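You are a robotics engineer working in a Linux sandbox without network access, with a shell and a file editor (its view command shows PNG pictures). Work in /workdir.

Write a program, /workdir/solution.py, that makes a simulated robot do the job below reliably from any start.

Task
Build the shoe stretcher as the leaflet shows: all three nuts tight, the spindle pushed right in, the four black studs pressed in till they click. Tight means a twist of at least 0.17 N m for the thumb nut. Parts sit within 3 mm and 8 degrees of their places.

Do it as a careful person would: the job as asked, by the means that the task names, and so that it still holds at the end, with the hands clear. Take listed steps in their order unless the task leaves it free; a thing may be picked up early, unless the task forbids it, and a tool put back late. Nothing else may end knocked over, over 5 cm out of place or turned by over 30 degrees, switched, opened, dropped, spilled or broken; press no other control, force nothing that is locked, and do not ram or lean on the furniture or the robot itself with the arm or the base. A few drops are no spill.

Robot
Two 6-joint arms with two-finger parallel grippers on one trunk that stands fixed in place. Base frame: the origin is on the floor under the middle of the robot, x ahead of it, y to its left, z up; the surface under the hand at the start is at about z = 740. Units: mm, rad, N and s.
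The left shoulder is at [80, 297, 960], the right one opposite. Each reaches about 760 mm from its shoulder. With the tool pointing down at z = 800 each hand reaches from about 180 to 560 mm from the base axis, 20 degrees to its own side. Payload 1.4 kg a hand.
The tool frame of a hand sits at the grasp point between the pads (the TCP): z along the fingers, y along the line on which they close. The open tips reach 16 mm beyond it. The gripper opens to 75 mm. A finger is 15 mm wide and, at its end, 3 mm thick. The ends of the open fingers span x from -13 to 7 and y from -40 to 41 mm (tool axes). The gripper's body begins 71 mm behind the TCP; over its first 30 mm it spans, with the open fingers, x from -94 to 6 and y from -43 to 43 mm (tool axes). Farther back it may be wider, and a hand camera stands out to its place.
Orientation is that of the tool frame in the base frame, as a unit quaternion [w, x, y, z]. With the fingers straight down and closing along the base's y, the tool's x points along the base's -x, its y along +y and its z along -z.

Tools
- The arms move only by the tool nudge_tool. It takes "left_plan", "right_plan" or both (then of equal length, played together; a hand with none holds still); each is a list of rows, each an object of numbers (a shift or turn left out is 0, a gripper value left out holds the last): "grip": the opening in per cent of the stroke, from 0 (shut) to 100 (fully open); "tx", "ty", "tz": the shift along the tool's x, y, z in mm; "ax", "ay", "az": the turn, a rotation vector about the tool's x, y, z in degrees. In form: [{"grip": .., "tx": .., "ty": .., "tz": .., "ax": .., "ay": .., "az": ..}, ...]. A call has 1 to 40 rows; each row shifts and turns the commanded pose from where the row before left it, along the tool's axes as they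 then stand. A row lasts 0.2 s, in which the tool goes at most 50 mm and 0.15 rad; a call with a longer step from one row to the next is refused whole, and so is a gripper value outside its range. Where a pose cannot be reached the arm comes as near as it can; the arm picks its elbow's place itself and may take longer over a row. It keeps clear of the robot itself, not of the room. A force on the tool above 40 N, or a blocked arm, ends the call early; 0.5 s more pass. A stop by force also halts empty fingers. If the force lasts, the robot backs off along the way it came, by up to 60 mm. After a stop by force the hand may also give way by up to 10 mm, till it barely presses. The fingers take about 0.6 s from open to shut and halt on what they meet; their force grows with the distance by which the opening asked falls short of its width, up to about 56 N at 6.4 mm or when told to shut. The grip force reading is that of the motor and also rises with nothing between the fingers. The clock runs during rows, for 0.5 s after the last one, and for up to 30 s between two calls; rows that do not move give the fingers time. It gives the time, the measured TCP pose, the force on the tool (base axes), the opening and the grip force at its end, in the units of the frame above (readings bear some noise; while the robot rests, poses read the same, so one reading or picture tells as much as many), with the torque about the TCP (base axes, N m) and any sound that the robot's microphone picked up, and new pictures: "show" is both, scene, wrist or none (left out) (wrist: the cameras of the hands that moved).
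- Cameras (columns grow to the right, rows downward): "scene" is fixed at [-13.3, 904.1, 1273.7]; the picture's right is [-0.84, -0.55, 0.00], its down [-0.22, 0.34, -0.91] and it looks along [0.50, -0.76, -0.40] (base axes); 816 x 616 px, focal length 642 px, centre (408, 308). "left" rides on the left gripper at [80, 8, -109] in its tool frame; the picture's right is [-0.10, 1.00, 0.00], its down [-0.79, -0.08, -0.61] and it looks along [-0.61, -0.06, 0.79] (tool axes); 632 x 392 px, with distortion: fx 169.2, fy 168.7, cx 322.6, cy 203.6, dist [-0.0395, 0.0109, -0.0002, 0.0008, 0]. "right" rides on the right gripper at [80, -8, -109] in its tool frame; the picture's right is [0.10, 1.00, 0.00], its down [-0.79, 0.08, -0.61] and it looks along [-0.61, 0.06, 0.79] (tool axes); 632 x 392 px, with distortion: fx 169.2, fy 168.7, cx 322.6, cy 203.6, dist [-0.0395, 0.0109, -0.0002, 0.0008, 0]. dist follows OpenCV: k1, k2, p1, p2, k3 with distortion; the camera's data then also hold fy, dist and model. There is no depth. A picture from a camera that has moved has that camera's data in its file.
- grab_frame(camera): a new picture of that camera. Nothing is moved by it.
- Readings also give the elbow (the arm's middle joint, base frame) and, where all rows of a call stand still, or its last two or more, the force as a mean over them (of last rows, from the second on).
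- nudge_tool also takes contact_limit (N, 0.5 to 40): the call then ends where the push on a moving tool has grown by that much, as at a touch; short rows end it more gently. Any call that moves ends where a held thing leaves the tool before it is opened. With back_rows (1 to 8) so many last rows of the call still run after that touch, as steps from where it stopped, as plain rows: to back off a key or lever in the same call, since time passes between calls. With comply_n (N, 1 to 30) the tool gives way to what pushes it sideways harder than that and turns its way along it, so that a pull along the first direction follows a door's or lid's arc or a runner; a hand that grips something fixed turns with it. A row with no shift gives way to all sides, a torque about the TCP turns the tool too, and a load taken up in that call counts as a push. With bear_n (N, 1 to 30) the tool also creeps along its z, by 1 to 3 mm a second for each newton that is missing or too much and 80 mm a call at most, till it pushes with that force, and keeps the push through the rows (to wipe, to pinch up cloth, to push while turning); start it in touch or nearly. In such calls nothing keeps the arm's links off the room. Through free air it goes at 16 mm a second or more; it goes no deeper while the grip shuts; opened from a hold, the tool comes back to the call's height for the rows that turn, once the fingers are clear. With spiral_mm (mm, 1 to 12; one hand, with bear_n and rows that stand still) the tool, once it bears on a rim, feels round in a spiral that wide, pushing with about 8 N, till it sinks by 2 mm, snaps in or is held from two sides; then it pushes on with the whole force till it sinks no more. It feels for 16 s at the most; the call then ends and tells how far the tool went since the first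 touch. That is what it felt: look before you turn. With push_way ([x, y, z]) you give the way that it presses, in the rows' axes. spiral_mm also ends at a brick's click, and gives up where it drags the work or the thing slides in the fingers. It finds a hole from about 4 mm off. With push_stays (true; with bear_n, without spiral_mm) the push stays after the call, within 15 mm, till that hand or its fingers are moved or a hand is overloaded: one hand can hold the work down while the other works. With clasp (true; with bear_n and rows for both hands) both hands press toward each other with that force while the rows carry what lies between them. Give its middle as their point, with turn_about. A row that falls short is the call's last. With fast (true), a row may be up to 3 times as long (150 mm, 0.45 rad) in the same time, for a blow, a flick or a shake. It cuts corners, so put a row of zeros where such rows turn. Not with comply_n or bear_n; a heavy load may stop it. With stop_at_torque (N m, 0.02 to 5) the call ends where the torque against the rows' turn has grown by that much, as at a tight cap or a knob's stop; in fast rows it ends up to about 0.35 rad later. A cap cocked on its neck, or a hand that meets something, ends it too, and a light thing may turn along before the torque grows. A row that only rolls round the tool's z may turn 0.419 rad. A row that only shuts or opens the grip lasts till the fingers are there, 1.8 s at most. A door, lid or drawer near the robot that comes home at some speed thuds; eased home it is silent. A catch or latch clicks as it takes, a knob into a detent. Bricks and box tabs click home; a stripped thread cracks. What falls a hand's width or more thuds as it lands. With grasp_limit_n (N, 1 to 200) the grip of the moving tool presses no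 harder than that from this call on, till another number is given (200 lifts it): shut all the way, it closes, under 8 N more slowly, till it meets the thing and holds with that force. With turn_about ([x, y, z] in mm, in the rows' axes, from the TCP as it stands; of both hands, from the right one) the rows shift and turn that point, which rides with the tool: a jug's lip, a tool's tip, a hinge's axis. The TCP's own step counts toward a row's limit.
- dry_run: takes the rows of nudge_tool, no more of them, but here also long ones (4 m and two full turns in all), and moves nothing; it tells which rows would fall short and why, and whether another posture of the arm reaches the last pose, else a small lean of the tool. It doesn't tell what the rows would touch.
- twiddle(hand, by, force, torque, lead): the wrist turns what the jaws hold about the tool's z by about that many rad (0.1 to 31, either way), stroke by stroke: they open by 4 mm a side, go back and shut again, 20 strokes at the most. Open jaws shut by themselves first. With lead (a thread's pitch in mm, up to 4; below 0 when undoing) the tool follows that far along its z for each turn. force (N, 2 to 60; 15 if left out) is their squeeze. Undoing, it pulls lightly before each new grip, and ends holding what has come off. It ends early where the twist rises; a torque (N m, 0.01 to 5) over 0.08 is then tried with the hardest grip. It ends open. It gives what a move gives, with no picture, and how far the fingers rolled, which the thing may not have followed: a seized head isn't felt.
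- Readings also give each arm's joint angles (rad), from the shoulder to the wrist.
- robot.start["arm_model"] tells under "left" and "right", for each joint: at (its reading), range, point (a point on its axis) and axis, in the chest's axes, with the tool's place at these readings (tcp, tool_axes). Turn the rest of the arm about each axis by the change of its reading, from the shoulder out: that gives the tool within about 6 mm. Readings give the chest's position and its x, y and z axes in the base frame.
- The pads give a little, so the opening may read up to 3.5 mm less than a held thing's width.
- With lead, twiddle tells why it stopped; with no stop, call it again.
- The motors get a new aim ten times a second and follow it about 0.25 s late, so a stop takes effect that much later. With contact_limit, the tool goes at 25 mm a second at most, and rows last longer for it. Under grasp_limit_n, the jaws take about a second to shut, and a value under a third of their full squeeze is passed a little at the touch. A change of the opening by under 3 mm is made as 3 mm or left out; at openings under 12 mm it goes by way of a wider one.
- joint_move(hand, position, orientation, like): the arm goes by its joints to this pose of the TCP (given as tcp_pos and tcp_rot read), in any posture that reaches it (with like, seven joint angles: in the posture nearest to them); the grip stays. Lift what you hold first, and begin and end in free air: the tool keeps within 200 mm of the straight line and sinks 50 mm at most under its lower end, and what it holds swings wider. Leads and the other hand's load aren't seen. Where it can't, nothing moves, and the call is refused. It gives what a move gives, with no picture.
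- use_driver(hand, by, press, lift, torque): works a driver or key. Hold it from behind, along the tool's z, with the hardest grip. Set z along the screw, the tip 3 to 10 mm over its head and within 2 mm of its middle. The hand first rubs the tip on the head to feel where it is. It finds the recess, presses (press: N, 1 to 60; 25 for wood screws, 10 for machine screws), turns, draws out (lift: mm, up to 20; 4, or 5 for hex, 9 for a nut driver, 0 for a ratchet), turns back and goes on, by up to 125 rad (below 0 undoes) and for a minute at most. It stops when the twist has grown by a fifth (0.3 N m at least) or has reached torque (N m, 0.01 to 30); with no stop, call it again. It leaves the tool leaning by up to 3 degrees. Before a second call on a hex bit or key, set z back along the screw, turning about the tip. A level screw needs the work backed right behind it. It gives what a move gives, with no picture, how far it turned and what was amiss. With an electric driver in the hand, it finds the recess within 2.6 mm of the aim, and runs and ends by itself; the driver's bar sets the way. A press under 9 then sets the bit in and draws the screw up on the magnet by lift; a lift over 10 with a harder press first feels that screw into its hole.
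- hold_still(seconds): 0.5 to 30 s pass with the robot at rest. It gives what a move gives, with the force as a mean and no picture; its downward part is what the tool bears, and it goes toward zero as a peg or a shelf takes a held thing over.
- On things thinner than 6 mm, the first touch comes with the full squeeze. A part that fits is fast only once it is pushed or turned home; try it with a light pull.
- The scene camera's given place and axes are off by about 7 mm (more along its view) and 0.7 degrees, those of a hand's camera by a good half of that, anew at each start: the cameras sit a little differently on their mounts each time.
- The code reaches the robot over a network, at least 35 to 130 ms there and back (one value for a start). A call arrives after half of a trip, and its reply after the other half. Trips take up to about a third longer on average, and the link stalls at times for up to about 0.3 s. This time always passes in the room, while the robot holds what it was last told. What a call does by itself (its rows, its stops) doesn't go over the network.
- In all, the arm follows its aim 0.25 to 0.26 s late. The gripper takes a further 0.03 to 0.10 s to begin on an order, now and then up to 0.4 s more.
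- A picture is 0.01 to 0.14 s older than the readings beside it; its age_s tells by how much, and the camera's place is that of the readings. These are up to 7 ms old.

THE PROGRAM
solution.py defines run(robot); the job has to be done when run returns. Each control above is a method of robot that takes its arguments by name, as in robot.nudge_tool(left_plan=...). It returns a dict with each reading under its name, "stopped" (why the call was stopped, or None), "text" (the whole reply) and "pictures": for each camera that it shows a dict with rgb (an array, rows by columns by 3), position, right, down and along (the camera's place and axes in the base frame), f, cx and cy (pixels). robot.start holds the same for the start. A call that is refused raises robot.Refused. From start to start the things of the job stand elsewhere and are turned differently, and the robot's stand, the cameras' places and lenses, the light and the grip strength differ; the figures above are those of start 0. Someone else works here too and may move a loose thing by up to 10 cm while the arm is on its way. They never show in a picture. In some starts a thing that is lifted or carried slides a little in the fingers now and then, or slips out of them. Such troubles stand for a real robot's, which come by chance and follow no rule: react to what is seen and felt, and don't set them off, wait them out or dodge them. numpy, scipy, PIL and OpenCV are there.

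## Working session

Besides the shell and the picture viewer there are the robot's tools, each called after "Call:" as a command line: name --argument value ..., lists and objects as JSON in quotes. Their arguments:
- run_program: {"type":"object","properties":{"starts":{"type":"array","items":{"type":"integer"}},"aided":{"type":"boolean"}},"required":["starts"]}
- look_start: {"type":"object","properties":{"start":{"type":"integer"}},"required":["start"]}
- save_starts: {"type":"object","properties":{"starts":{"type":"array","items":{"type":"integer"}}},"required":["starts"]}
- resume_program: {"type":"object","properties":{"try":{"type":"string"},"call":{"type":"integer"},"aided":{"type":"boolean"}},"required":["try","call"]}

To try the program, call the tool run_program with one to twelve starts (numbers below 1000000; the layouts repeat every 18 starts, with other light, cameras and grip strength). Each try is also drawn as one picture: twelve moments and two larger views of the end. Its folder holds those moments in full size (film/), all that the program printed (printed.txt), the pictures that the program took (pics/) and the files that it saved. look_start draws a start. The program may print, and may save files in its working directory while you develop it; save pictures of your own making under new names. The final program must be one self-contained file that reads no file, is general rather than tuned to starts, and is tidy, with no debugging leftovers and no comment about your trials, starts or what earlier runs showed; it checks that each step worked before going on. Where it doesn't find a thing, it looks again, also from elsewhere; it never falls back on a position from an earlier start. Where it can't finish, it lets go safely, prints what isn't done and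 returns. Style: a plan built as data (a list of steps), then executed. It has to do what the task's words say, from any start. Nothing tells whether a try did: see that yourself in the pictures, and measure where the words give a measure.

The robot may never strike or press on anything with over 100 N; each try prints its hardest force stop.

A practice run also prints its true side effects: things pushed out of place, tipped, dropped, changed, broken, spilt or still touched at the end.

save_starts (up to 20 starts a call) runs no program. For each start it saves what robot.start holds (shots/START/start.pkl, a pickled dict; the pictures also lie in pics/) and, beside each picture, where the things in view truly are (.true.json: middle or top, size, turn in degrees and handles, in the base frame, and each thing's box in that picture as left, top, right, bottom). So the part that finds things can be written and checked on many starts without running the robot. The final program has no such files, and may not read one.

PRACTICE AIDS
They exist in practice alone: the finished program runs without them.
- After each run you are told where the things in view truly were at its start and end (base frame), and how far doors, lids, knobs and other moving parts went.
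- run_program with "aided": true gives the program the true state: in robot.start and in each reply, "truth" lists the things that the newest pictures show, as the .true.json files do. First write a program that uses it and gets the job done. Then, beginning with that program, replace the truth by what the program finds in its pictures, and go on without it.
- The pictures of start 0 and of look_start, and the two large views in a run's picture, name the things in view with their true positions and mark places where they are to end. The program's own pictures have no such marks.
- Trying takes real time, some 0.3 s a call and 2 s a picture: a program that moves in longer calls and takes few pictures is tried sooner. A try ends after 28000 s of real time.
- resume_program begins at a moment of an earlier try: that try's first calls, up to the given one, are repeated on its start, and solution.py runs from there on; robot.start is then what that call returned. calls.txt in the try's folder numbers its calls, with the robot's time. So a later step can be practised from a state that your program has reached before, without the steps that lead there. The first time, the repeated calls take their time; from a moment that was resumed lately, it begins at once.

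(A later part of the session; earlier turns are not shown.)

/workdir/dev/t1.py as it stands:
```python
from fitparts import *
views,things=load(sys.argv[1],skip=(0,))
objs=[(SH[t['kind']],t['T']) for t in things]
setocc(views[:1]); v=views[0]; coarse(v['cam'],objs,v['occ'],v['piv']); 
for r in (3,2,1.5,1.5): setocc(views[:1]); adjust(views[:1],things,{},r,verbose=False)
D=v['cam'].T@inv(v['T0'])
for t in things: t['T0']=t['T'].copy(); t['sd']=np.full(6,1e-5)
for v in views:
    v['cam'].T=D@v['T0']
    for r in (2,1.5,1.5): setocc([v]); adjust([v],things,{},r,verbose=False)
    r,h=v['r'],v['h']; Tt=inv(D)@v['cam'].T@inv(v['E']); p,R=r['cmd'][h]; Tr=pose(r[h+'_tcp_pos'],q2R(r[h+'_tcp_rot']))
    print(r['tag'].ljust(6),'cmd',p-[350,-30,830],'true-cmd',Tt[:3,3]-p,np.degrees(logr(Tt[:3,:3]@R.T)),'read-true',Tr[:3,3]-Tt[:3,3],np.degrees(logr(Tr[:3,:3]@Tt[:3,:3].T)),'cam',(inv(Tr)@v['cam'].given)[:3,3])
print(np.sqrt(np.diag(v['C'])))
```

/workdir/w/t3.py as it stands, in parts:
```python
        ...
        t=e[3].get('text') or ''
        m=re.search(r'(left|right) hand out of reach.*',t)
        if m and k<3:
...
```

Call:
run_program --starts '[18,19,20,21,23,24,27,32,43,44,48,49]' --aided true

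```text
start 18: the program ran to its end; ended at 1234 s after 662 calls; force stops 0; side effects: none; picture: runs/027_start18/film.png
truly, at the start (base frame, mm): stretcher frame middle [473.0, 122.0, 766.0], turned -100.0 degrees; left toe block middle [648.0, -169.0, 758.0], turned -105.0 degrees; right toe block middle [549.0, -120.0, 758.0], turned -106.0 degrees; brass bearing middle [715.0, 503.0, 755.0], turned -21.0 degrees; wedge middle [409.0, 319.0, 760.0], turned 163.0 degrees; heel block middle [481.0, 387.0, 757.0], turned -124.0 degrees; link plate middle [592.0, 283.0, 760.0], turned -3.0 degrees; spindle middle [658.0, 359.0, 764.0], turned -93.0 degrees; pressure stud middle [334.0, -91.0, 758.0], turned -90.0 degrees; pressure stud middle [334.0, -127.0, 758.0], turned -90.0 degrees; pressure stud middle [334.0, -163.0, 758.0], turned -90.0 degrees; pressure stud middle [333.0, -199.0, 758.0], turned -90.0 degrees; thumb nut middle [424.0, -143.0, 747.0], turned 97.0 degrees; thumb nut middle [421.0, -74.0, 747.0], turned 131.0 degrees; thumb nut middle [477.0, -318.0, 747.0], turned -124.0 degrees; black plug middle [362.0, -498.0, 746.0], turned -90.0 degrees
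truly, at the end (base frame, mm): stretcher frame middle [354.0, 126.0, 766.0], turned -90.0 degrees; left toe block middle [375.0, 47.0, 762.0], turned -90.0 degrees; right toe block middle [332.0, 47.0, 762.0], turned -90.0 degrees; brass bearing middle [353.0, 100.0, 759.0], turned 91.0 degrees; wedge middle [353.0, 55.0, 764.0], turned -92.0 degrees; heel block middle [353.0, 219.0, 761.0], turned -90.0 degrees; link plate middle [353.0, 100.0, 777.0], turned -90.0 degrees; spindle middle [354.0, 175.0, 758.0], turned -90.0 degrees; pressure stud middle [328.0, 55.0, 783.0], turned 150.0 degrees; pressure stud middle [378.0, 55.0, 783.0], turned 135.0 degrees; pressure stud middle [338.0, 15.0, 779.0], turned 135.0 degrees; pressure stud middle [369.0, 15.0, 779.0], turned -45.0 degrees; thumb nut middle [378.0, 99.0, 786.0], turned -108.0 degrees; thumb nut middle [330.0, 99.0, 786.0], turned 25.0 degrees; thumb nut middle [367.0, 216.0, 785.0], turned 84.0 degrees; black plug middle [362.0, -498.0, 746.0], turned -90.0 degrees
#540 push the spindle in : the spindle did not go into the heel block
ALL DONE
t 1233.8 calls 662 cpu 163
rss 643 wall 2506

start 19: the program ran to its end; ended at 1231 s after 716 calls; force stops 0; side effects: none; picture: runs/027_start19/film.png
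truly, at the start (base frame, mm): stretcher frame middle [328.0, 138.0, 766.0], turned -178.0 degrees; left toe block middle [563.0, -359.0, 758.0], turned -82.0 degrees; right toe block middle [448.0, -304.0, 758.0], turned -87.0 degrees; brass bearing middle [370.0, 43.0, 755.0], turned -62.0 degrees; wedge middle [283.0, 206.0, 760.0], turned 104.0 degrees; heel block middle [458.0, -39.0, 757.0], turned -155.0 degrees; link plate middle [528.0, 137.0, 760.0], turned 8.0 degrees; spindle middle [577.0, 224.0, 764.0], turned -82.0 degrees; pressure stud middle [237.0, -305.0, 758.0], turned -85.0 degrees; pressure stud middle [241.0, -340.0, 758.0], turned -85.0 degrees; pressure stud middle [244.0, -376.0, 758.0], turned -85.0 degrees; pressure stud middle [247.0, -412.0, 758.0], turned -85.0 degrees; thumb nut middle [348.0, -224.0, 747.0], turned -131.0 degrees; thumb nut middle [278.0, -235.0, 747.0], turned -63.0 degrees; thumb nut middle [380.0, -408.0, 747.0], turned -80.0 degrees; plug block middle [242.0, -358.0, 747.0], turned -85.0 degrees
truly, at the end (base frame, mm): stretcher frame middle [284.0, -3.0, 766.0], turned -84.0 degrees; left toe block middle [314.0, -80.0, 762.0], turned -84.0 degrees; right toe block middle [271.0, -85.0, 762.0], turned -84.0 degrees; brass bearing middle [288.0, -29.0, 759.0], turned -84.0 degrees; wedge middle [292.0, -73.0, 764.0], turned -84.0 degrees; heel block middle [274.0, 89.0, 761.0], turned -84.0 degrees; link plate middle [287.0, -29.0, 777.0], turned -84.0 degrees; spindle middle [279.0, 43.0, 758.0], turned -84.0 degrees; pressure stud middle [266.0, -77.0, 783.0], turned 81.0 degrees; pressure stud middle [317.0, -72.0, 783.0], turned 52.0 degrees; pressure stud middle [280.0, -116.0, 779.0], turned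 6.0 degrees; pressure stud middle [312.0, -113.0, 779.0], turned -9.0 degrees; thumb nut middle [311.0, -27.0, 786.0], turned 4.0 degrees; thumb nut middle [263.0, -32.0, 786.0], turned -55.0 degrees; thumb nut middle [288.0, 88.0, 785.0], turned -143.0 degrees; plug block middle [240.0, -358.0, 747.0], turned -84.0 degrees
#195 fit the link plate : the link slipped out
ALL DONE
t 1231.1 calls 716 cpu 125
rss 660 wall 2449

start 20: the program ran to its end; ended at 1461 s after 714 calls; force stops 0; side effects: none; picture: runs/027_start20/film.png
truly, at the start (base frame, mm): stretcher frame middle [317.0, -83.0, 766.0], turned -145.0 degrees; left toe block middle [466.0, -279.0, 758.0], turned -94.0 degrees; right toe block middle [398.0, -293.0, 758.0], turned -94.0 degrees; brass bearing middle [231.0, 43.0, 755.0], turned -143.0 degrees; wedge middle [252.0, 250.0, 760.0], turned 16.0 degrees; heel block middle [307.0, 354.0, 757.0], turned -64.0 degrees; link plate middle [412.0, 89.0, 760.0], turned 7.0 degrees; spindle middle [463.0, 175.0, 764.0], turned -83.0 degrees; pressure stud middle [199.0, -232.0, 758.0], turned -66.0 degrees; pressure stud middle [214.0, -265.0, 758.0], turned -66.0 degrees; pressure stud middle [228.0, -298.0, 758.0], turned -66.0 degrees; pressure stud middle [243.0, -330.0, 758.0], turned -66.0 degrees; thumb nut middle [329.0, -205.0, 747.0], turned -92.0 degrees; thumb nut middle [337.0, -253.0, 747.0], turned -27.0 degrees; thumb nut middle [332.0, -363.0, 747.0], turned -6.0 degrees; plug block middle [221.0, -281.0, 747.0], turned -66.0 degrees
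truly, at the end (base frame, mm): stretcher frame middle [315.0, -6.0, 766.0], turned -83.0 degrees; left toe block middle [347.0, -83.0, 762.0], turned -82.0 degrees; right toe block middle [304.0, -88.0, 762.0], turned -82.0 degrees; brass bearing middle [318.0, -33.0, 759.0], turned -83.0 degrees; wedge middle [324.0, -77.0, 764.0], turned -83.0 degrees; heel block middle [303.0, 85.0, 761.0], turned -83.0 degrees; link plate middle [318.0, -32.0, 777.0], turned 98.0 degrees; spindle middle [463.0, 175.0, 764.0], turned -83.0 degrees; pressure stud middle [199.0, -232.0, 758.0], turned -66.0 degrees; pressure stud middle [214.0, -265.0, 758.0], turned -66.0 degrees; pressure stud middle [228.0, -298.0, 758.0], turned -66.0 degrees; pressure stud middle [243.0, -330.0, 758.0], turned -66.0 degrees; thumb nut middle [303.0, -43.0, 790.0], turned 40.0 degrees; thumb nut middle [337.0, -253.0, 747.0], turned -27.0 degrees; thumb nut middle [332.0, -363.0, 747.0], turned -6.0 degrees; black plug middle [212.0, -598.0, 746.0], turned -90.0 degrees
#61 look over the table : not found: wedge
#303 tighten the right nut : the nut is not on its seat
#361 tighten the right nut : not found: nut
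#420 tighten the right nut : not found: nut
#477 tighten the right nut : not found: nut
#536 tighten the right nut : not found: nut
#595 tighten the right nut : not found: nut
#652 tighten the right nut : not found: nut
#711 tighten the right nut : not found: nut
NOT DONE from tighten the right nut
t 1461.4 calls 714 cpu 248
rss 539 wall 2006

start 21: the program ran to its end; ended at 1124 s after 617 calls; force stops 0; side effects: none; picture: runs/027_start21/film.png
truly, at the start (base frame, mm): stretcher frame middle [490.0, -87.0, 766.0], turned 83.0 degrees; left toe block middle [539.0, -315.0, 758.0], turned -98.0 degrees; right toe block middle [444.0, -319.0, 758.0], turned -85.0 degrees; brass bearing middle [610.0, 103.0, 755.0], turned -146.0 degrees; wedge middle [355.0, 139.0, 760.0], turned 167.0 degrees; heel block middle [254.0, -126.0, 757.0], turned -125.0 degrees; link plate middle [511.0, 202.0, 760.0], turned 8.0 degrees; spindle middle [560.0, 289.0, 764.0], turned -82.0 degrees; pressure stud middle [244.0, -221.0, 758.0], turned -83.0 degrees; pressure stud middle [248.0, -256.0, 758.0], turned -83.0 degrees; pressure stud middle [252.0, -292.0, 758.0], turned -83.0 degrees; pressure stud middle [257.0, -328.0, 758.0], turned -83.0 degrees; thumb nut middle [416.0, -94.0, 747.0], turned -160.0 degrees; thumb nut middle [356.0, -281.0, 747.0], turned 121.0 degrees; thumb nut middle [360.0, -331.0, 747.0], turned -148.0 degrees; plug block middle [250.0, -274.0, 747.0], turned -83.0 degrees
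truly, at the end (base frame, mm): stretcher frame middle [347.0, -39.0, 766.0], turned -88.0 degrees; left toe block middle [371.0, -118.0, 762.0], turned -88.0 degrees; right toe block middle [329.0, -120.0, 762.0], turned -88.0 degrees; brass bearing middle [348.0, -64.0, 759.0], turned 92.0 degrees; wedge middle [350.0, -111.0, 764.0], turned -88.0 degrees; heel block middle [344.0, 52.0, 761.0], turned -88.0 degrees; link plate middle [348.0, -66.0, 777.0], turned 92.0 degrees; spindle middle [346.0, 7.0, 758.0], turned -88.0 degrees; pressure stud middle [325.0, -112.0, 783.0], turned 77.0 degrees; pressure stud middle [375.0, -110.0, 783.0], turned 78.0 degrees; pressure stud middle [336.0, -152.0, 779.0], turned 78.0 degrees; pressure stud middle [367.0, -150.0, 779.0], turned 39.0 degrees; thumb nut middle [324.0, -67.0, 786.0], turned 149.0 degrees; thumb nut middle [372.0, -65.0, 786.0], turned 47.0 degrees; thumb nut middle [358.0, 51.0, 785.0], turned 104.0 degrees; black plug middle [262.0, -648.0, 746.0], turned -90.0 degrees
ALL DONE
t 1123.5 calls 617 cpu 139
rss 670 wall 2365

start 23: the program ran to its end; ended at 1379 s after 689 calls; force stops 0; side effects: none; picture: runs/027_start23/film.png
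truly, at the start (base frame, mm): stretcher frame middle [557.0, -126.0, 766.0], turned 47.0 degrees; left toe block middle [616.0, -358.0, 758.0], turned -94.0 degrees; right toe block middle [498.0, -361.0, 758.0], turned -107.0 degrees; brass bearing middle [653.0, 147.0, 755.0], turned -141.0 degrees; wedge middle [683.0, 309.0, 760.0], turned 178.0 degrees; heel block middle [317.0, 33.0, 757.0], turned -33.0 degrees; link plate middle [526.0, 125.0, 760.0], turned 0.0 degrees; spindle middle [586.0, 204.0, 764.0], turned -90.0 degrees; pressure stud middle [340.0, -242.0, 758.0], turned -91.0 degrees; pressure stud middle [339.0, -278.0, 758.0], turned -91.0 degrees; pressure stud middle [339.0, -314.0, 758.0], turned -91.0 degrees; pressure stud middle [338.0, -350.0, 758.0], turned -91.0 degrees; thumb nut middle [315.0, -129.0, 747.0], turned -78.0 degrees; thumb nut middle [521.0, -261.0, 747.0], turned -80.0 degrees; thumb nut middle [397.0, -379.0, 747.0], turned -102.0 degrees; plug block middle [339.0, -296.0, 747.0], turned -91.0 degrees
truly, at the end (base frame, mm): stretcher frame middle [415.0, 0.0, 766.0], turned -90.0 degrees; left toe block middle [437.0, -81.0, 762.0], turned -90.0 degrees; right toe block middle [394.0, -81.0, 762.0], turned -90.0 degrees; brass bearing middle [414.0, -28.0, 759.0], turned -90.0 degrees; wedge middle [415.0, -72.0, 764.0], turned -90.0 degrees; heel block middle [415.0, 92.0, 761.0], turned -90.0 degrees; link plate middle [415.0, -27.0, 777.0], turned 90.0 degrees; spindle middle [586.0, 204.0, 764.0], turned -90.0 degrees; pressure stud middle [340.0, -242.0, 758.0], turned -91.0 degrees; pressure stud middle [339.0, -278.0, 758.0], turned -91.0 degrees; pressure stud middle [339.0, -314.0, 758.0], turned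 -91.0 degrees; pressure stud middle [338.0, -350.0, 758.0], turned -91.0 degrees; thumb nut middle [404.0, -33.0, 791.0], turned 70.0 degrees; thumb nut middle [521.0, -261.0, 747.0], turned -80.0 degrees; thumb nut middle [397.0, -379.0, 747.0], turned -102.0 degrees; black plug middle [312.0, -648.0, 746.0], turned -90.0 degrees
#281 tighten the right nut : the nut is not on its seat
#339 tighten the right nut : not found: nut
#398 tighten the right nut : not found: nut
#455 tighten the right nut : not found: nut
#512 tighten the right nut : the nut is not on its seat
#569 tighten the right nut : not found: nut
#628 tighten the right nut : not found: nut
#686 tighten the right nut : not found: nut
NOT DONE from tighten the right nut
t 1379.3 calls 689 cpu 216
rss 520 wall 1964

start 24: the program ran to its end; ended at 1095 s after 618 calls; force stops 0; side effects: none; picture: runs/027_start24/film.png
truly, at the start (base frame, mm): stretcher frame middle [461.0, 3.0, 766.0], turned 123.0 degrees; left toe block middle [561.0, -212.0, 758.0], turned -68.0 degrees; right toe block middle [426.0, -194.0, 758.0], turned -77.0 degrees; brass bearing middle [318.0, 16.0, 755.0], turned 46.0 degrees; wedge middle [283.0, 298.0, 760.0], turned 121.0 degrees; heel block middle [364.0, 222.0, 757.0], turned 110.0 degrees; link plate middle [502.0, 293.0, 760.0], turned 8.0 degrees; spindle middle [552.0, 379.0, 764.0], turned -82.0 degrees; pressure stud middle [242.0, -156.0, 758.0], turned -94.0 degrees; pressure stud middle [240.0, -192.0, 758.0], turned -94.0 degrees; pressure stud middle [238.0, -228.0, 758.0], turned -94.0 degrees; pressure stud middle [235.0, -264.0, 758.0], turned -94.0 degrees; thumb nut middle [254.0, -78.0, 747.0], turned -112.0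 degrees; thumb nut middle [352.0, -148.0, 747.0], turned -157.0 degrees; thumb nut middle [469.0, -382.0, 747.0], turned 157.0 degrees; plug block middle [239.0, -210.0, 747.0], turned -94.0 degrees
truly, at the end (base frame, mm): stretcher frame middle [392.0, 60.0, 766.0], turned -84.0 degrees; left toe block middle [421.0, -17.0, 762.0], turned -84.0 degrees; right toe block middle [378.0, -22.0, 762.0], turned -84.0 degrees; brass bearing middle [394.0, 33.0, 759.0], turned -84.0 degrees; wedge middle [399.0, -11.0, 764.0], turned -84.0 degrees; heel block middle [382.0, 152.0, 761.0], turned -84.0 degrees; link plate middle [394.0, 34.0, 777.0], turned 96.0 degrees; spindle middle [387.0, 106.0, 758.0], turned -84.0 degrees; pressure stud middle [374.0, -15.0, 783.0], turned 126.0 degrees; pressure stud middle [424.0, -9.0, 783.0], turned 126.0 degrees; pressure stud middle [387.0, -54.0, 779.0], turned 141.0 degrees; pressure stud middle [419.0, -49.0, 779.0], turned 141.0 degrees; thumb nut middle [371.0, 31.0, 786.0], turned -120.0 degrees; thumb nut middle [418.0, 36.0, 786.0], turned 111.0 degrees; thumb nut middle [396.0, 151.0, 785.0], turned 24.0 degrees; black plug middle [262.0, -548.0, 746.0], turned -90.0 degrees
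ALL DONE
t 1094.5 calls 618 cpu 135
rss 630 wall 2291

start 27: the program ran to its end; ended at 1262 s after 670 calls; force stops 0; side effects: none; picture: runs/027_start27/film.png
truly, at the start (base frame, mm): stretcher frame middle [550.0, -10.0, 766.0], turned 8.0 degrees; left toe block middle [624.0, -219.0, 758.0], turned -113.0 degrees; right toe block middle [527.0, -296.0, 758.0], turned -80.0 degrees; brass bearing middle [399.0, 140.0, 755.0], turned -179.0 degrees; wedge middle [349.0, 88.0, 760.0], turned 130.0 degrees; heel block middle [385.0, 262.0, 757.0], turned -131.0 degrees; link plate middle [603.0, 250.0, 760.0], turned 18.0 degrees; spindle middle [637.0, 344.0, 764.0], turned -72.0 degrees; pressure stud middle [358.0, -175.0, 758.0], turned -76.0 degrees; pressure stud middle [367.0, -210.0, 758.0], turned -76.0 degrees; pressure stud middle [376.0, -245.0, 758.0], turned -76.0 degrees; pressure stud middle [385.0, -279.0, 758.0], turned -76.0 degrees; thumb nut middle [487.0, -95.0, 747.0], turned 56.0 degrees; thumb nut middle [530.0, -172.0, 747.0], turned -86.0 degrees; thumb nut middle [436.0, -337.0, 747.0], turned -82.0 degrees; black plug middle [362.0, -598.0, 746.0], turned -90.0 degrees
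truly, at the end (base frame, mm): stretcher frame middle [360.0, 42.0, 766.0], turned -89.0 degrees; left toe block middle [383.0, -39.0, 762.0], turned -89.0 degrees; right toe block middle [340.0, -39.0, 762.0], turned -89.0 degrees; brass bearing middle [361.0, 14.0, 759.0], turned 90.0 degrees; heel block middle [359.0, 133.0, 761.0], turned -89.0 degrees; link plate middle [360.0, 15.0, 777.0], turned -89.0 degrees; spindle middle [359.0, 87.0, 758.0], turned -89.0 degrees; thumb nut middle [373.0, 132.0, 785.0], turned 125.0 degrees; black plug middle [362.0, -598.0, 746.0], turned -90.0 degrees; red plug middle [452.0, -590.0, 747.0], turned -90.0 degrees; plug block middle [368.0, -228.0, 747.0], turned -77.0 degrees
ALL DONE
t 1262.1 calls 670 cpu 141
rss 636 wall 2515

start 32: the program ran to its end; ended at 316 s after 181 calls; force stops 0; side effects: none; picture: runs/027_start32/film.png
truly, at the start (base frame, mm): stretcher frame middle [339.0, 54.0, 766.0], turned 114.0 degrees; left toe block middle [659.0, -290.0, 758.0], turned -61.0 degrees; right toe block middle [484.0, -362.0, 758.0], turned -73.0 degrees; brass bearing middle [446.0, -41.0, 755.0], turned 40.0 degrees; wedge middle [393.0, 250.0, 760.0], turned -128.0 degrees; heel block middle [440.0, -159.0, 757.0], turned -147.0 degrees; link plate middle [498.0, 209.0, 760.0], turned -15.0 degrees; spindle middle [579.0, 268.0, 764.0], turned -105.0 degrees; pressure stud middle [345.0, -198.0, 758.0], turned -117.0 degrees; pressure stud middle [329.0, -230.0, 758.0], turned -117.0 degrees; pressure stud middle [313.0, -262.0, 758.0], turned -117.0 degrees; pressure stud middle [297.0, -294.0, 758.0], turned -117.0 degrees; thumb nut middle [412.0, -240.0, 747.0], turned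 -40.0 degrees; thumb nut middle [517.0, -259.0, 747.0], turned -30.0 degrees; thumb nut middle [372.0, -427.0, 747.0], turned -98.0 degrees; plug block middle [321.0, -246.0, 747.0], turned -117.0 degrees
truly, at the end (base frame, mm): stretcher frame middle [348.0, 18.0, 766.0], turned -97.0 degrees; left toe block middle [359.0, -64.0, 762.0], turned -97.0 degrees; right toe block middle [317.0, -58.0, 762.0], turned -97.0 degrees; brass bearing middle [446.0, -41.0, 755.0], turned 40.0 degrees; wedge middle [339.0, -52.0, 764.0], turned -97.0 degrees; heel block middle [440.0, -159.0, 757.0], turned -147.0 degrees; link plate middle [498.0, 209.0, 760.0], turned -15.0 degrees; spindle middle [579.0, 268.0, 764.0], turned -105.0 degrees; pressure stud middle [345.0, -198.0, 758.0], turned -117.0 degrees; pressure stud middle [329.0, -230.0, 758.0], turned -117.0 degrees; pressure stud middle [313.0, -262.0, 758.0], turned -117.0 degrees; pressure stud middle [297.0, -294.0, 758.0], turned -117.0 degrees; thumb nut middle [412.0, -240.0, 747.0], turned -40.0 degrees; thumb nut middle [517.0, -259.0, 747.0], turned -31.0 degrees; thumb nut middle [372.0, -427.0, 747.0], turned -98.0 degrees; black plug middle [312.0, -648.0, 746.0], turned -90.0 degrees
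#149 fit the wedge : the wedge did not go right down
#162 fit the wedge : there is no way to bring the wedge
#164 fit the wedge : there is no way to bring the wedge
#166 fit the wedge : there is no way to bring the wedge
#168 fit the wedge : there is no way to bring the wedge
#171 fit the wedge : there is no way to bring the wedge
#174 fit the wedge : there is no way to bring the wedge
#177 fit the wedge : there is no way to bring the wedge
NOT DONE from fit the wedge
t 316.3 calls 181 cpu 56
rss 271 wall 568

start 43: the program ran to its end; ended at 1792 s after 912 calls; force stops 0; side effects: st frame on the floor; st left on the floor; st right on the floor; st bearing on the floor; st wedge on the floor; st link on the floor; picture: runs/027_start43/film.png
truly, at the start (base frame, mm): stretcher frame middle [461.0, -177.0, 766.0], turned -177.0 degrees; left toe block middle [657.0, -302.0, 758.0], turned -91.0 degrees; right toe block middle [565.0, -386.0, 758.0], turned -87.0 degrees; brass bearing middle [763.0, 200.0, 755.0], turned -20.0 degrees; wedge middle [385.0, 340.0, 760.0], turned 176.0 degrees; heel block middle [561.0, -92.0, 757.0], turned 165.0 degrees; link plate middle [496.0, 68.0, 760.0], turned 9.0 degrees; spindle middle [544.0, 156.0, 764.0], turned -81.0 degrees; pressure stud middle [376.0, -353.0, 758.0], turned -90.0 degrees; pressure stud middle [375.0, -389.0, 758.0], turned -90.0 degrees; pressure stud middle [375.0, -425.0, 758.0], turned -90.0 degrees; pressure stud middle [375.0, -461.0, 758.0], turned -90.0 degrees; thumb nut middle [538.0, -283.0, 747.0], turned -149.0 degrees; thumb nut middle [371.0, -242.0, 747.0], turned -93.0 degrees; thumb nut middle [479.0, -417.0, 747.0], turned -117.0 degrees; plug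 block middle [375.0, -407.0, 747.0], turned -90.0 degrees
truly, at the end (base frame, mm): stretcher frame middle [207.0, 152.0, 46.0], turned 3.0 degrees; left toe block middle [284.0, 135.0, 23.0], turned 4.0 degrees; right toe block middle [282.0, 177.0, 23.0], turned 2.0 degrees; spindle middle [547.0, 164.0, 764.0], turned -82.0 degrees; pressure stud middle [376.0, -353.0, 758.0], turned -90.0 degrees; pressure stud middle [375.0, -389.0, 758.0], turned -90.0 degrees; pressure stud middle [375.0, -425.0, 758.0], turned -90.0 degrees; pressure stud middle [375.0, -461.0, 758.0], turned -90.0 degrees; plug block middle [375.0, -407.0, 747.0], turned -90.0 degrees; black plug middle [362.0, -698.0, 746.0], turned -90.0 degrees; red plug middle [452.0, -690.0, 747.0], turned -90.0 degrees
#252 tighten the right nut : the nut has been moved
#324 tighten the right nut : the frame has been moved
#337 tighten the right nut : the fingers did not get down beside the frame
#369 tighten the left nut : the fingers did not get down beside the frame
#453 tighten the heel nut : the fingers did not get down beside the frame
#561 tighten the heel nut : the frame has been moved
#617 tighten the heel nut : not found: frame
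#676 tighten the heel nut : not found: frame
#734 tighten the heel nut : not found: frame
#792 tighten the heel nut : not found: frame
#851 tighten the heel nut : not found: frame
#908 tighten the heel nut : not found: frame
NOT DONE from tighten the heel nut
t 1791.8 calls 912 cpu 182
rss 527 wall 4290

start 44: the program ran to its end; ended at 214 s after 112 calls; force stops 0; side effects: st left is still touched; picture: runs/027_start44/film.png
truly, at the start (base frame, mm): stretcher frame middle [545.0, 51.0, 766.0], turned 105.0 degrees; left toe block middle [721.0, -159.0, 758.0], turned -66.0 degrees; right toe block middle [587.0, -254.0, 758.0], turned -74.0 degrees; brass bearing middle [437.0, 97.0, 755.0], turned 12.0 degrees; wedge middle [484.0, 262.0, 760.0], turned 172.0 degrees; heel block middle [422.0, -10.0, 757.0], turned 87.0 degrees; link plate middle [613.0, 263.0, 760.0], turned -25.0 degrees; spindle middle [703.0, 309.0, 764.0], turned -115.0 degrees; pressure stud middle [408.0, -144.0, 758.0], turned -77.0 degrees; pressure stud middle [416.0, -179.0, 758.0], turned -77.0 degrees; pressure stud middle [424.0, -214.0, 758.0], turned -77.0 degrees; pressure stud middle [432.0, -249.0, 758.0], turned -77.0 degrees; thumb nut middle [603.0, -128.0, 747.0], turned 72.0 degrees; thumb nut middle [450.0, -310.0, 747.0], turned -164.0 degrees; thumb nut middle [557.0, -434.0, 747.0], turned 139.0 degrees; black plug middle [412.0, -598.0, 746.0], turned -90.0 degrees
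truly, at the end (base frame, mm): stretcher frame middle [411.0, 70.0, 766.0], turned -91.0 degrees; left toe block middle [256.0, -537.0, 885.0], turned -61.0 degrees; right toe block middle [389.0, -9.0, 762.0], turned -91.0 degrees; brass bearing middle [423.0, 251.0, 755.0], turned 0.0 degrees; wedge middle [484.0, 262.0, 760.0], turned 172.0 degrees; heel block middle [502.0, -160.0, 757.0], turned 90.0 degrees; link plate middle [613.0, 263.0, 760.0], turned -25.0 degrees; spindle middle [703.0, 309.0, 764.0], turned -115.0 degrees; pressure stud middle [408.0, -144.0, 758.0], turned -77.0 degrees; pressure stud middle [416.0, -179.0, 758.0], turned -77.0 degrees; pressure stud middle [424.0, -214.0, 758.0], turned -77.0 degrees; pressure stud middle [432.0, -249.0, 758.0], turned -77.0 degrees; thumb nut middle [603.0, -128.0, 747.0], turned 72.0 degrees; thumb nut middle [450.0, -310.0, 747.0], turned -164.0 degrees; thumb nut middle [557.0, -434.0, 747.0], turned 139.0 degrees; black plug middle [412.0, -598.0, 746.0], turned -90.0 degrees
#98 fit the left toe block : there is nowhere to take the left toe
#99 fit the left toe block : there is nowhere to take the left toe
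#100 fit the left toe block : there is nowhere to take the left toe
#101 fit the left toe block : there is nowhere to take the left toe
#103 fit the left toe block : there is nowhere to take the left toe
#105 fit the left toe block : there is nowhere to take the left toe
#107 fit the left toe block : there is nowhere to take the left toe
#109 fit the left toe block : there is nowhere to take the left toe
NOT DONE from fit the left toe block
While withdrawing: there is nowhere to take the left toe.
t 214.5 calls 112 cpu 56
rss 270 wall 406

start 48: the program ran to its end; ended at 984 s after 551 calls; force stops 0; side effects: none; picture: runs/027_start48/film.png
truly, at the start (base frame, mm): stretcher frame middle [540.0, -91.0, 766.0], turned 117.0 degrees; left toe block middle [731.0, -337.0, 758.0], turned -106.0 degrees; right toe block middle [532.0, -331.0, 758.0], turned -82.0 degrees; brass bearing middle [343.0, 121.0, 755.0], turned -103.0 degrees; wedge middle [336.0, -33.0, 760.0], turned 41.0 degrees; heel block middle [402.0, 191.0, 757.0], turned -24.0 degrees; link plate middle [577.0, 171.0, 760.0], turned -21.0 degrees; spindle middle [663.0, 223.0, 764.0], turned -111.0 degrees; pressure stud middle [344.0, -305.0, 758.0], turned -90.0 degrees; pressure stud middle [344.0, -341.0, 758.0], turned -90.0 degrees; pressure stud middle [344.0, -377.0, 758.0], turned -90.0 degrees; pressure stud middle [344.0, -413.0, 758.0], turned -90.0 degrees; thumb nut middle [466.0, -248.0, 747.0], turned 13.0 degrees; thumb nut middle [449.0, -377.0, 747.0], turned 102.0 degrees; thumb nut middle [476.0, -453.0, 747.0], turned 56.0 degrees; plug block middle [344.0, -359.0, 747.0], turned -90.0 degrees
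truly, at the end (base frame, mm): stretcher frame middle [415.0, -19.0, 766.0], turned -96.0 degrees; left toe block middle [428.0, -102.0, 762.0], turned -96.0 degrees; right toe block middle [385.0, -97.0, 762.0], turned -96.0 degrees; brass bearing middle [412.0, -47.0, 759.0], turned -97.0 degrees; wedge middle [408.0, -92.0, 764.0], turned -96.0 degrees; heel block middle [426.0, 72.0, 761.0], turned -96.0 degrees; link plate middle [412.0, -46.0, 777.0], turned -96.0 degrees; spindle middle [420.0, 27.0, 758.0], turned -96.0 degrees; pressure stud middle [383.0, -89.0, 783.0], turned -126.0 degrees; pressure stud middle [432.0, -94.0, 783.0], turned -156.0 degrees; pressure stud middle [387.0, -130.0, 779.0], turned -66.0 degrees; pressure stud middle [419.0, -133.0, 779.0], turned -51.0 degrees; thumb nut middle [388.0, -44.0, 786.0], turned 122.0 degrees; thumb nut middle [439.0, 68.0, 785.0], turned 24.0 degrees; plug block middle [341.0, -359.0, 747.0], turned -90.0 degrees; red plug middle [452.0, -690.0, 747.0], turned -90.0 degrees
ALL DONE
t 984.4 calls 551 cpu 121
rss 638 wall 2079

start 49: the program ran to its end; ended at 459 s after 255 calls; force stops 0; side effects: spindle board is still touched; picture: runs/027_start49/film.png
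truly, at the start (base frame, mm): stretcher frame middle [379.0, -18.0, 766.0], turned -122.0 degrees; left toe block middle [636.0, -282.0, 758.0], turned -82.0 degrees; right toe block middle [542.0, -281.0, 758.0], turned -86.0 degrees; brass bearing middle [519.0, 39.0, 755.0], turned 56.0 degrees; wedge middle [691.0, 176.0, 760.0], turned 61.0 degrees; heel block middle [609.0, -132.0, 757.0], turned 64.0 degrees; link plate middle [560.0, 140.0, 760.0], turned -3.0 degrees; spindle middle [625.0, 216.0, 764.0], turned -93.0 degrees; pressure stud middle [375.0, -195.0, 758.0], turned -76.0 degrees; pressure stud middle [384.0, -230.0, 758.0], turned -76.0 degrees; pressure stud middle [392.0, -264.0, 758.0], turned -76.0 degrees; pressure stud middle [401.0, -299.0, 758.0], turned -76.0 degrees; thumb nut middle [528.0, -148.0, 747.0], turned -131.0 degrees; thumb nut middle [486.0, -315.0, 747.0], turned 19.0 degrees; thumb nut middle [455.0, -438.0, 747.0], turned 64.0 degrees; black plug middle [362.0, -648.0, 746.0], turned -90.0 degrees
truly, at the end (base frame, mm): stretcher frame middle [367.0, 21.0, 766.0], turned -90.0 degrees; left toe block middle [389.0, -59.0, 762.0], turned -90.0 degrees; right toe block middle [346.0, -60.0, 762.0], turned -89.0 degrees; brass bearing middle [367.0, -5.0, 759.0], turned -89.0 degrees; wedge middle [368.0, -50.0, 764.0], turned -89.0 degrees; heel block middle [366.0, 113.0, 761.0], turned -89.0 degrees; link plate middle [222.0, 501.0, 939.0], turned -50.0 degrees; spindle middle [322.0, 504.0, 940.0], turned -140.0 degrees; pressure stud middle [375.0, -195.0, 758.0], turned -76.0 degrees; pressure stud middle [384.0, -230.0, 758.0], turned -76.0 degrees; pressure stud middle [392.0, -264.0, 758.0], turned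 -76.0 degrees; pressure stud middle [401.0, -299.0, 758.0], turned -76.0 degrees; thumb nut middle [528.0, -148.0, 747.0], turned -131.0 degrees; thumb nut middle [486.0, -315.0, 747.0], turned 19.0 degrees; thumb nut middle [455.0, -438.0, 747.0], turned 64.0 degrees; spindle board middle [286.0, 533.0, 930.0], turned -140.0 degrees
#241 fit the link plate : there is nowhere to take the link
#242 fit the link plate : there is nowhere to take the link
#243 fit the link plate : there is nowhere to take the link
#244 fit the link plate : there is nowhere to take the link
#246 fit the link plate : there is nowhere to take the link
#248 fit the link plate : there is nowhere to take the link
#250 fit the link plate : there is nowhere to take the link
#252 fit the link plate : there is nowhere to take the link
NOT DONE from fit the link plate
While withdrawing: there is nowhere to take the link.
t 458.5 calls 255 cpu 86
rss 274 wall 857
```

```bash
cd /workdir/runs; for s in 20 23; do echo "=== START $s"; awk '/=== .*right nut 0/{p=1} /=== .*right nut 1/{p=0} p' 027_start$s/trace.txt | cut -c1-190 | head -50; done
```

```text
=== START 20
=== #283 t492 cpu85 tighten the right nut 0
#283 plan nut [ 332. -204.  740.] y9 right [ 332. -204.  760.] z[-0.  0. -1.] yaw9 skew0 w23 o47
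#287  look r nut:T0.73
#289  look r nut:T0.69
#291  grasped nut F[ 0. -0.  0.] Mz0.02 w21.6 lag[ 0.7 -1.5 -0.2] off [0.4 0.6 1.6]
#293  look r nut:T0.70 (dz-1 tilt1/1)
#296  look r frame:T0.69 nut:T0.70 (dz-4 tilt0/0)
#297     F[1. 0. 1.] Mz-0.02 w21.6 lag[-0.3 -0.3 -1. ] off [-0.4  0.1 19.1] yaw142
#298  look r frame:T0.70 nut:T0.68 (dz-5 tilt2/0)
#299     F[2. 3. 1.] Mz-0.02 w21.6 lag[-0.2  0.4 -2.8] off [1.2 0.7 7.6] yaw143
#300     F[1. 1. 4.] Mz0.02 w21.6 lag[ 0.1  0.3 -6.5] off [1.1 0.4 7.3] yaw143
#303  look r frame:T0.65
#303  choose nut False 0.05 moved [-0. -0. -0.  0. -0.  0.]
#303  LOST nut [298. -35. 785.] y143
#303 SETBACK the nut is not on its seat
=== START 23
=== #261 t431 cpu72 tighten the right nut 0
#261 plan nut [ 310. -130.  740.] y-0 right [ 310. -130.  760.] z[ 0.  0. -1.] yaw-0 skew0 w23 o47
#265  look r nut:T0.83
#265  observe ['nut'] False nut0.83 nut0.80 nut0.00
#267  look r nut:T0.84
#269  grasped nut F[1. 0. 2.] Mz-0.01 w21.6 lag[ 0.3 -0.9 -1.7] off [ 1.  -0.8 -0.2]
#271  look r nut:T0.86 (dz-1 tilt1/0)
#274  look r frame:T0.69 nut:T0.74 (dz-4 tilt1/0)
#275     F[-2. -2. -1.] Mz0.03 w21.6 lag[ 1.9  1.7 -1.8] off [ 1.6 -2.  20. ] yaw135
#276  look r frame:T0.71 nut:T0.60 (dz-5 tilt1/1)
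#277     F[1. 1. 3.] Mz0.01 w21.6 lag[ 0.4 -0.1 -3.7] off [-0.9  1.   7.6] yaw135
#278     F[-0.  0.  2.] Mz0.07 w21.6 lag[ 0.9 -0.6 -7.6] off [-1.3  0.6  7.4] yaw135
#281  look r frame:T0.67
#281  choose nut False 0.03 moved [-0. -0.  0. -0. -0.  0.]
#281  LOST nut [386. -28. 785.] y135
#281 SETBACK the nut is not on its seat
```

```bash
cd /workdir; cat dev/pic.py; cat dev/tru.py; cat dev/rp.py; cat w/t1.py
```

```text
# usage: pic.py run n1 n2 ... [-c x0,y0,x1,y1] [-s scale] [-w cols]
import sys,cv2,numpy as np; sys.path.insert(0,'/workdir/dev'); import lg
a=sys.argv[1:]; opt={'-c':'190,60,450,260','-s':'2.4','-w':'2'}
for k in list(opt):
    if k in a: i=a.index(k); opt[k]=a[i+1]; del a[i:i+2]
x0,y0,x1,y1=map(int,opt['-c'].split(',')); sc=float(opt['-s']); ims=[]; L=None
for n in a:
    if '_' in n: L={e[0]:e for e in lg.load(n) if e[3].get('pictures')}; continue
    e=L[min(L,key=lambda m:abs(m-int(n)))]
    im=cv2.imdecode(list(e[3]['pictures'].values())[0]['rgb'],-1)[y0:y1,x0:x1,::-1]
    im=cv2.resize(im,None,fx=sc,fy=sc,interpolation=cv2.INTER_CUBIC); cv2.putText(im,str(e[0]),(3,18),0,.6,(0,0,255),2); ims.append(im)
w=min(int(opt['-w']),len(ims)); ims+=[ims[0]*0]*(-len(ims)%w)
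cv2.imwrite('/workdir/w/a.jpg',np.vstack([np.hstack(ims[i:i+w]) for i in range(0,len(ims),w)]),[1,90])
# tru.py run word from to : changes in the true place of things whose name has the word
import sys; sys.path.insert(0,'/workdir/dev'); import lg, numpy as np
run,word,a,b=sys.argv[1],sys.argv[2],int(sys.argv[3]),int(sys.argv[4]); tol=float(sys.argv[5]) if len(sys.argv)>5 else 2.5; seen=[]
for e in lg.load(run):
    for t in e[3].get('truth',[]) or []:
        if word in t['name']:
            c=np.r_[t['centre'],t['tilt']/3]
            if not any(np.abs(c-s).max()<tol for s in seen):
                seen.append(c)
                if a<=e[0]<=b: print('#%d'%e[0],*[int(x) for x in t['centre']],'t%d'%t['tilt'],end=' | ')
print()
# offline replay of a run from a checkpoint with the current dev build: rp.py run ck [python snippet file]
import sys,os; sys.path.insert(0,'/workdir/dev'); import lg
RUN,ck=sys.argv[1],int(sys.argv[2]); os.makedirs('/workdir/w/rp',exist_ok=True); os.chdir('/workdir/w/rp')
if os.path.exists('trace.txt'): os.remove('trace.txt')
exec(open('/workdir/solution.py').read())
LOG=lg.load(RUN,True); fake=lg.Fake(LOG,ck)
def truth_at(n,kind): return [t for e in LOG if e[0]==n for t in e[3].get('truth',[]) if NAMES.get(t['name'])==kind]
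if len(sys.argv)>3: exec(open(os.path.join('/workdir',sys.argv[3])).read())
try: run(fake,f'/workdir/runs/{RUN}/ck/{ck:04d}.pkl' if ck else None)
except SystemExit as e: print(e)
import pickle,sys,numpy as np
np.set_printoptions(precision=1,suppress=True,linewidth=200)
run,a,b,side=sys.argv[1],int(sys.argv[2]),int(sys.argv[3]),sys.argv[4]
words=sys.argv[5:]
f=open(f'/workdir/runs/{run}/log.pk','rb')
while True:
    try: n,name,k,r=pickle.load(f)
    except EOFError: break
    if a<=n<=b:
        print(n,name,np.array(r.get(side+'_tcp_pos',0)),'F',np.array(r.get(side+'_force',0)),'T',r.get(side+'_ft_torque'),'w',r.get(side+'_gripper_width'),r.get('stopped'), np.array(r.get(side+'_joint angles',0)).tolist())
        for u in r.get('truth',[]):
            if any(w in u['name'] for w in words): print('      ',u['name'],u['centre'],u.get('turn'),u.get('tilt'))
```

```bash
cd /workdir; python dev/pic.py 027_start20 296 298 303 027_start23 274 276 281 -w 3 -s 2.2; python w/t1.py 027_start20 296 303 right nut frame | cut -c1-150 | grep -v "747"; python w/t1.py 027_start23 274 281 right nut frame| cut -c1-150| grep -v "747"
```

```text
296 grab_frame 0 F 0 T None w None None 0
       stretcher frame [315.0, -6.0, 766.0] None 0
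       thumb nut [296.0, -39.0, 813.0] None 0
297 nudge_tool [294.6 -36.4 821.7] F [1.2 0.2 0.7] T [-0.02, -0.01, -0.02] w 21.6 None [0.967, 0.464, 0.0, 1.906, 0.761, 1.569, -1.477]
       stretcher frame [315.0, -6.0, 766.0] None 0
       thumb nut [297.0, -37.0, 809.0] None 0
298 grab_frame 0 F 0 T None w None None 0
       stretcher frame [315.0, -6.0, 766.0] None 0
       thumb nut [297.0, -37.0, 809.0] None 0
299 nudge_tool [295.9 -38.2 811.1] F [1.5 2.8 0.8] T [0.06, 0.0, -0.02] w 21.6 None [0.974, 0.489, 0.0, 1.923, 0.723, 1.593, -1.473]
       stretcher frame [315.0, -6.0, 766.0] None 0
       thumb nut [299.0, -40.0, 798.0] None 1
300 nudge_tool [295.6 -38.1 810.8] F [1.1 0.6 3.5] T [0.02, 0.08, 0.02] w 21.6 None [0.974, 0.49, 0.0, 1.923, 0.723, 1.593, -1.473]
       stretcher frame [315.0, -6.0, 766.0] None 0
       thumb nut [299.0, -40.0, 798.0] None 1
301 nudge_tool [295.4 -38.2 808.3] F [-0.1  0.   0.5] T [-0.03, 0.03, -0.02] w 29.6 None [0.974, 0.497, 0.0, 1.923, 0.719, 1.595, -1.473]
       stretcher frame [315.0, -6.0, 766.0] None 0
       thumb nut [305.0, -41.0, 790.0] None 60
302 nudge_tool [296.  -37.7 852.5] F [ 2.   2.2 -0.9] T [0.04, -0.01, 0.02] w 29.6 None [0.974, 0.421, 0.0, 1.838, 0.89, 1.595, -1.475]
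       stretcher frame [315.0, -6.0, 766.0] None 0
       thumb nut [303.0, -43.0, 790.0] None 60
303 grab_frame 0 F 0 T None w None None 0
       stretcher frame [315.0, -6.0, 766.0] None 0
       thumb nut [303.0, -43.0, 790.0] None 60
274 grab_frame 0 F 0 T None w None None 0
       stretcher frame [415.0, 0.0, 766.0] None 0
       thumb nut [392.0, -31.0, 816.0] None 0
275 nudge_tool [387.1 -30.5 823.8] F [-2.5 -2.3 -1. ] T [0.03, -0.03, 0.03] w 21.6 None [0.784, 0.707, 0.0, 1.491, 0.939, 1.546, -1.485]
       stretcher frame [415.0, 0.0, 766.0] None 0
       thumb nut [391.0, -30.0, 810.0] None 1
276 grab_frame 0 F 0 T None w None None 0
       stretcher frame [415.0, 0.0, 766.0] None 0
       thumb nut [391.0, -30.0, 810.0] None 1
277 nudge_tool [390.3 -28.5 811.7] F [1.  0.9 2.8] T [0.06, 0.04, 0.01] w 21.6 None [0.784, 0.738, 0.0, 1.492, 0.906, 1.552, -1.484]
       stretcher frame [415.0, 0.0, 766.0] None 0
       thumb nut [394.0, -28.0, 798.0] None 1
278 nudge_tool [389.9 -28.  811.5] F [-0.5  0.5  2.2] T [0.0, 0.06, 0.07] w 21.6 None [0.785, 0.738, 0.0, 1.492, 0.906, 1.553, -1.484]
       stretcher frame [415.0, 0.0, 766.0] None 0
       thumb nut [394.0, -28.0, 798.0] None 1
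279 nudge_tool [390.  -28.1 807.6] F [-1.  -0.2  0.7] T [0.0, 0.01, 0.01] w 29.6 None [0.787, 0.742, 0.0, 1.503, 0.888, 1.557, -1.484]
       stretcher frame [415.0, 0.0, 766.0] None 0
       thumb nut [402.0, -32.0, 790.0] None 90
280 nudge_tool [389.7 -28.6 850.6] F [-0.4 -0.2 -0.4] T [0.02, 0.0, -0.02] w 29.6 None [0.787, 0.688, 0.0, 1.415, 1.04, 1.557, -1.484]
       stretcher frame [415.0, 0.0, 766.0] None 0
       thumb nut [401.0, -33.0, 791.0] None 90
281 grab_frame 0 F 0 T None w None None 0
       stretcher frame [415.0, 0.0, 766.0] None 0
       thumb nut [401.0, -33.0, 791.0] None 90
```

View /workdir/w/a.jpg

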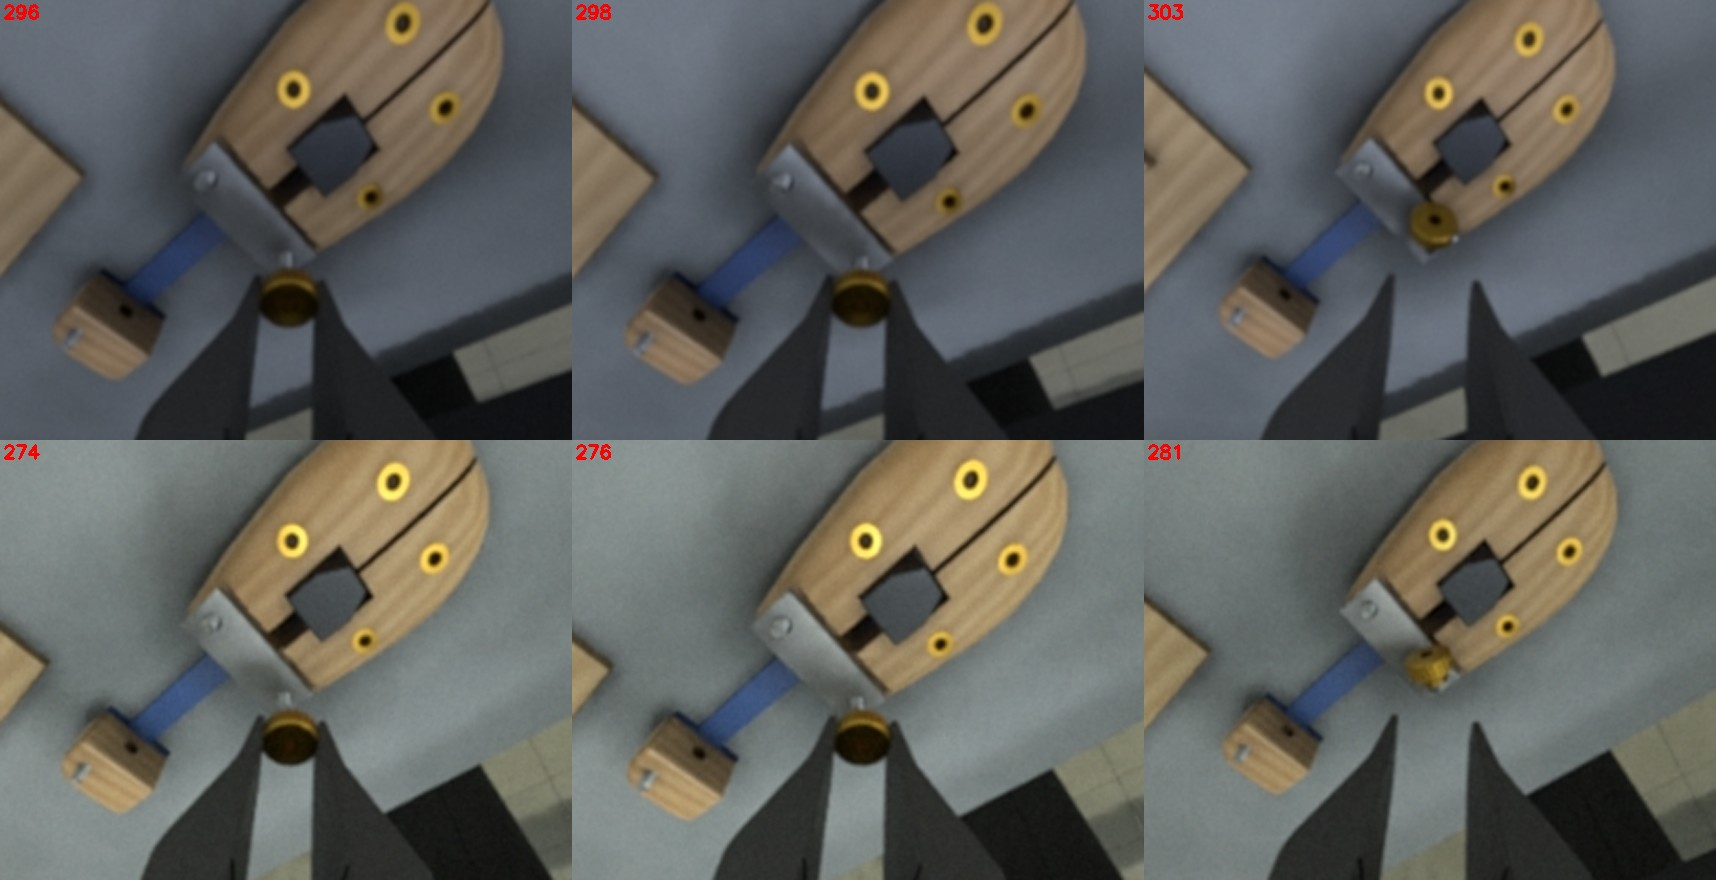

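```bash
cd /workdir/runs; for s in 027_start*; do echo -n "$s: "; grep -E "look . frame:.*dz" $s/trace.txt | sed -E 's/.*look (.) frame:[TFN][0-9.]+ ([a-z ]+):.*\(dz(-?[0-9]+).*/\1\2\3/' | sed -E 's/(left|right) //; s/bearing/b/; s/wedge/w/; s/spindle/sp/; s/stud/s/; s/heel/h/; s/link/l/;s/toe/t/' | uniq | tr '\n' ' ' | cut -c1-330; echo; done
```

```text
027_start18: #23  look l frame:T0.76 (dz1 tilt1/2) #26  look l frame:T0.75 (dz2 tilt1/1) rt0 rt-0 lt0 lt-0 lw-1 lb-1 lb-0 lh-0 lh-1 ll-1 ll-0 rnut-2 rnut-1 lnut-0 lsp2 lsp0 ls-1 rs-0 rs-1 

027_start19: #24  look r frame:T0.74 (dz1 tilt2/2) #27  look r frame:T0.76 (dz0 tilt1/1) rt0 rt-1 rt-0 rt0 lw-1 lw-2 lb-1 rh-0 rh-1 ll-1 rnut-1 rnut-2 rnut-1 rnut-2 lsp1 rs-1 rs-2 rs-1 rs-2 rs-1 rs-2 rs-1 

027_start20: #111  look l frame:T0.73 (dz-0 tilt2/2) #114  look l frame:T0.74 (dz0 tilt1/1) rt0 rt1 rt-0 lw-1 rb-0 rb-1 rb-0 lh-1 ll-1 rnut-4 rnut-5 

027_start21: #37  look r frame:T0.72 (dz-0 tilt2/2) #40  look r frame:T0.73 (dz0 tilt1/1) rt0 rt-1 rt1 rw1 rw-0 lb-1 lb-0 lb-1 rh-1 rh-0 ll-0 ll0 lnut-1 lnut-0 rnut-1 rnut-2 rnut-1 lsp2 lsp1 rs-1 rs-0 rs-1 

027_start23: #23  look r frame:T0.67 (dz-0 tilt1/1) #26  look r frame:T0.71 (dz-0 tilt1/1) rt0 rw-1 rw1 rw-1 rb-1 lh-0 lh0 lh-0 ll-0 ll-1 rnut-4 rnut-5 

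027_start24: #23  look l frame:T0.71 (dz-0 tilt2/2) #26  look l frame:T0.81 (dz0 tilt1/2) rt-0 rt0 rw-0 rw0 rw-1 lb-1 lb-2 lh0 lh-1 ll-1 lnut-1 rnut-1 rnut-0 lnut-1 lnut-2 lsp1 lsp-0 rs-0 rs0 rs-1 rs0 rs-1 rs-0 rs-1 rs-0 

027_start27: #58  look l frame:T0.78 (dz-1 tilt2/2) #61  look l frame:T0.76 (dz-1 tilt2/2) rt1 rt0 rt1 rt0 rt-0 rw0 rw-0 rw0 rw1 rw0 rw1 lb-1 lb-2 lh-1 lh-0 lh-1 ll-1 rnut-2 rnut-1 rnut0 lsp0 lsp-0 rs-1 rs-2 rs-0 rs-1 

027_start32: #23  look l frame:T0.69 (dz1 tilt2/1) #27  look l frame:T0.70 (dz2 tilt1/3) rt1 rt0 rt-0 rt0 lw-0 lw0 

027_start43: #22  look r frame:T0.81 (dz2 tilt2/2) #25  look r frame:T0.79 (dz1 tilt1/1) rt0 rt-0 rt1 rt-0 lw-1 rb-0 rh1 rh0 ll-1 rnut0 rnut-0 rnut-1 rnut-0 rnut-1 

027_start44: #54  look l frame:T0.68 (dz1 tilt2/2) #58  look l frame:T0.68 (dz3 tilt2/2) rt-0 

027_start48: #23  look r frame:T0.79 (dz0 tilt2/2) #26  look r frame:T0.74 (dz-1 tilt0/0) rt-1 lw-1 rb-1 lh-1 ll-1 rnut-1 rnut-0 rnut-1 rnut-2 rnut-0 lsp1 lsp0 rs-1 rs0 rs-1 rs-0 rs-1 rs-0 

027_start49: #23  look l frame:T0.67 (dz0 tilt1/1) #26  look l frame:T0.67 (dz1 tilt1/1) rt2 rt0 rt-0 lw-0 lw-1 lw-2 lb-1 lb-0 lh0 
```

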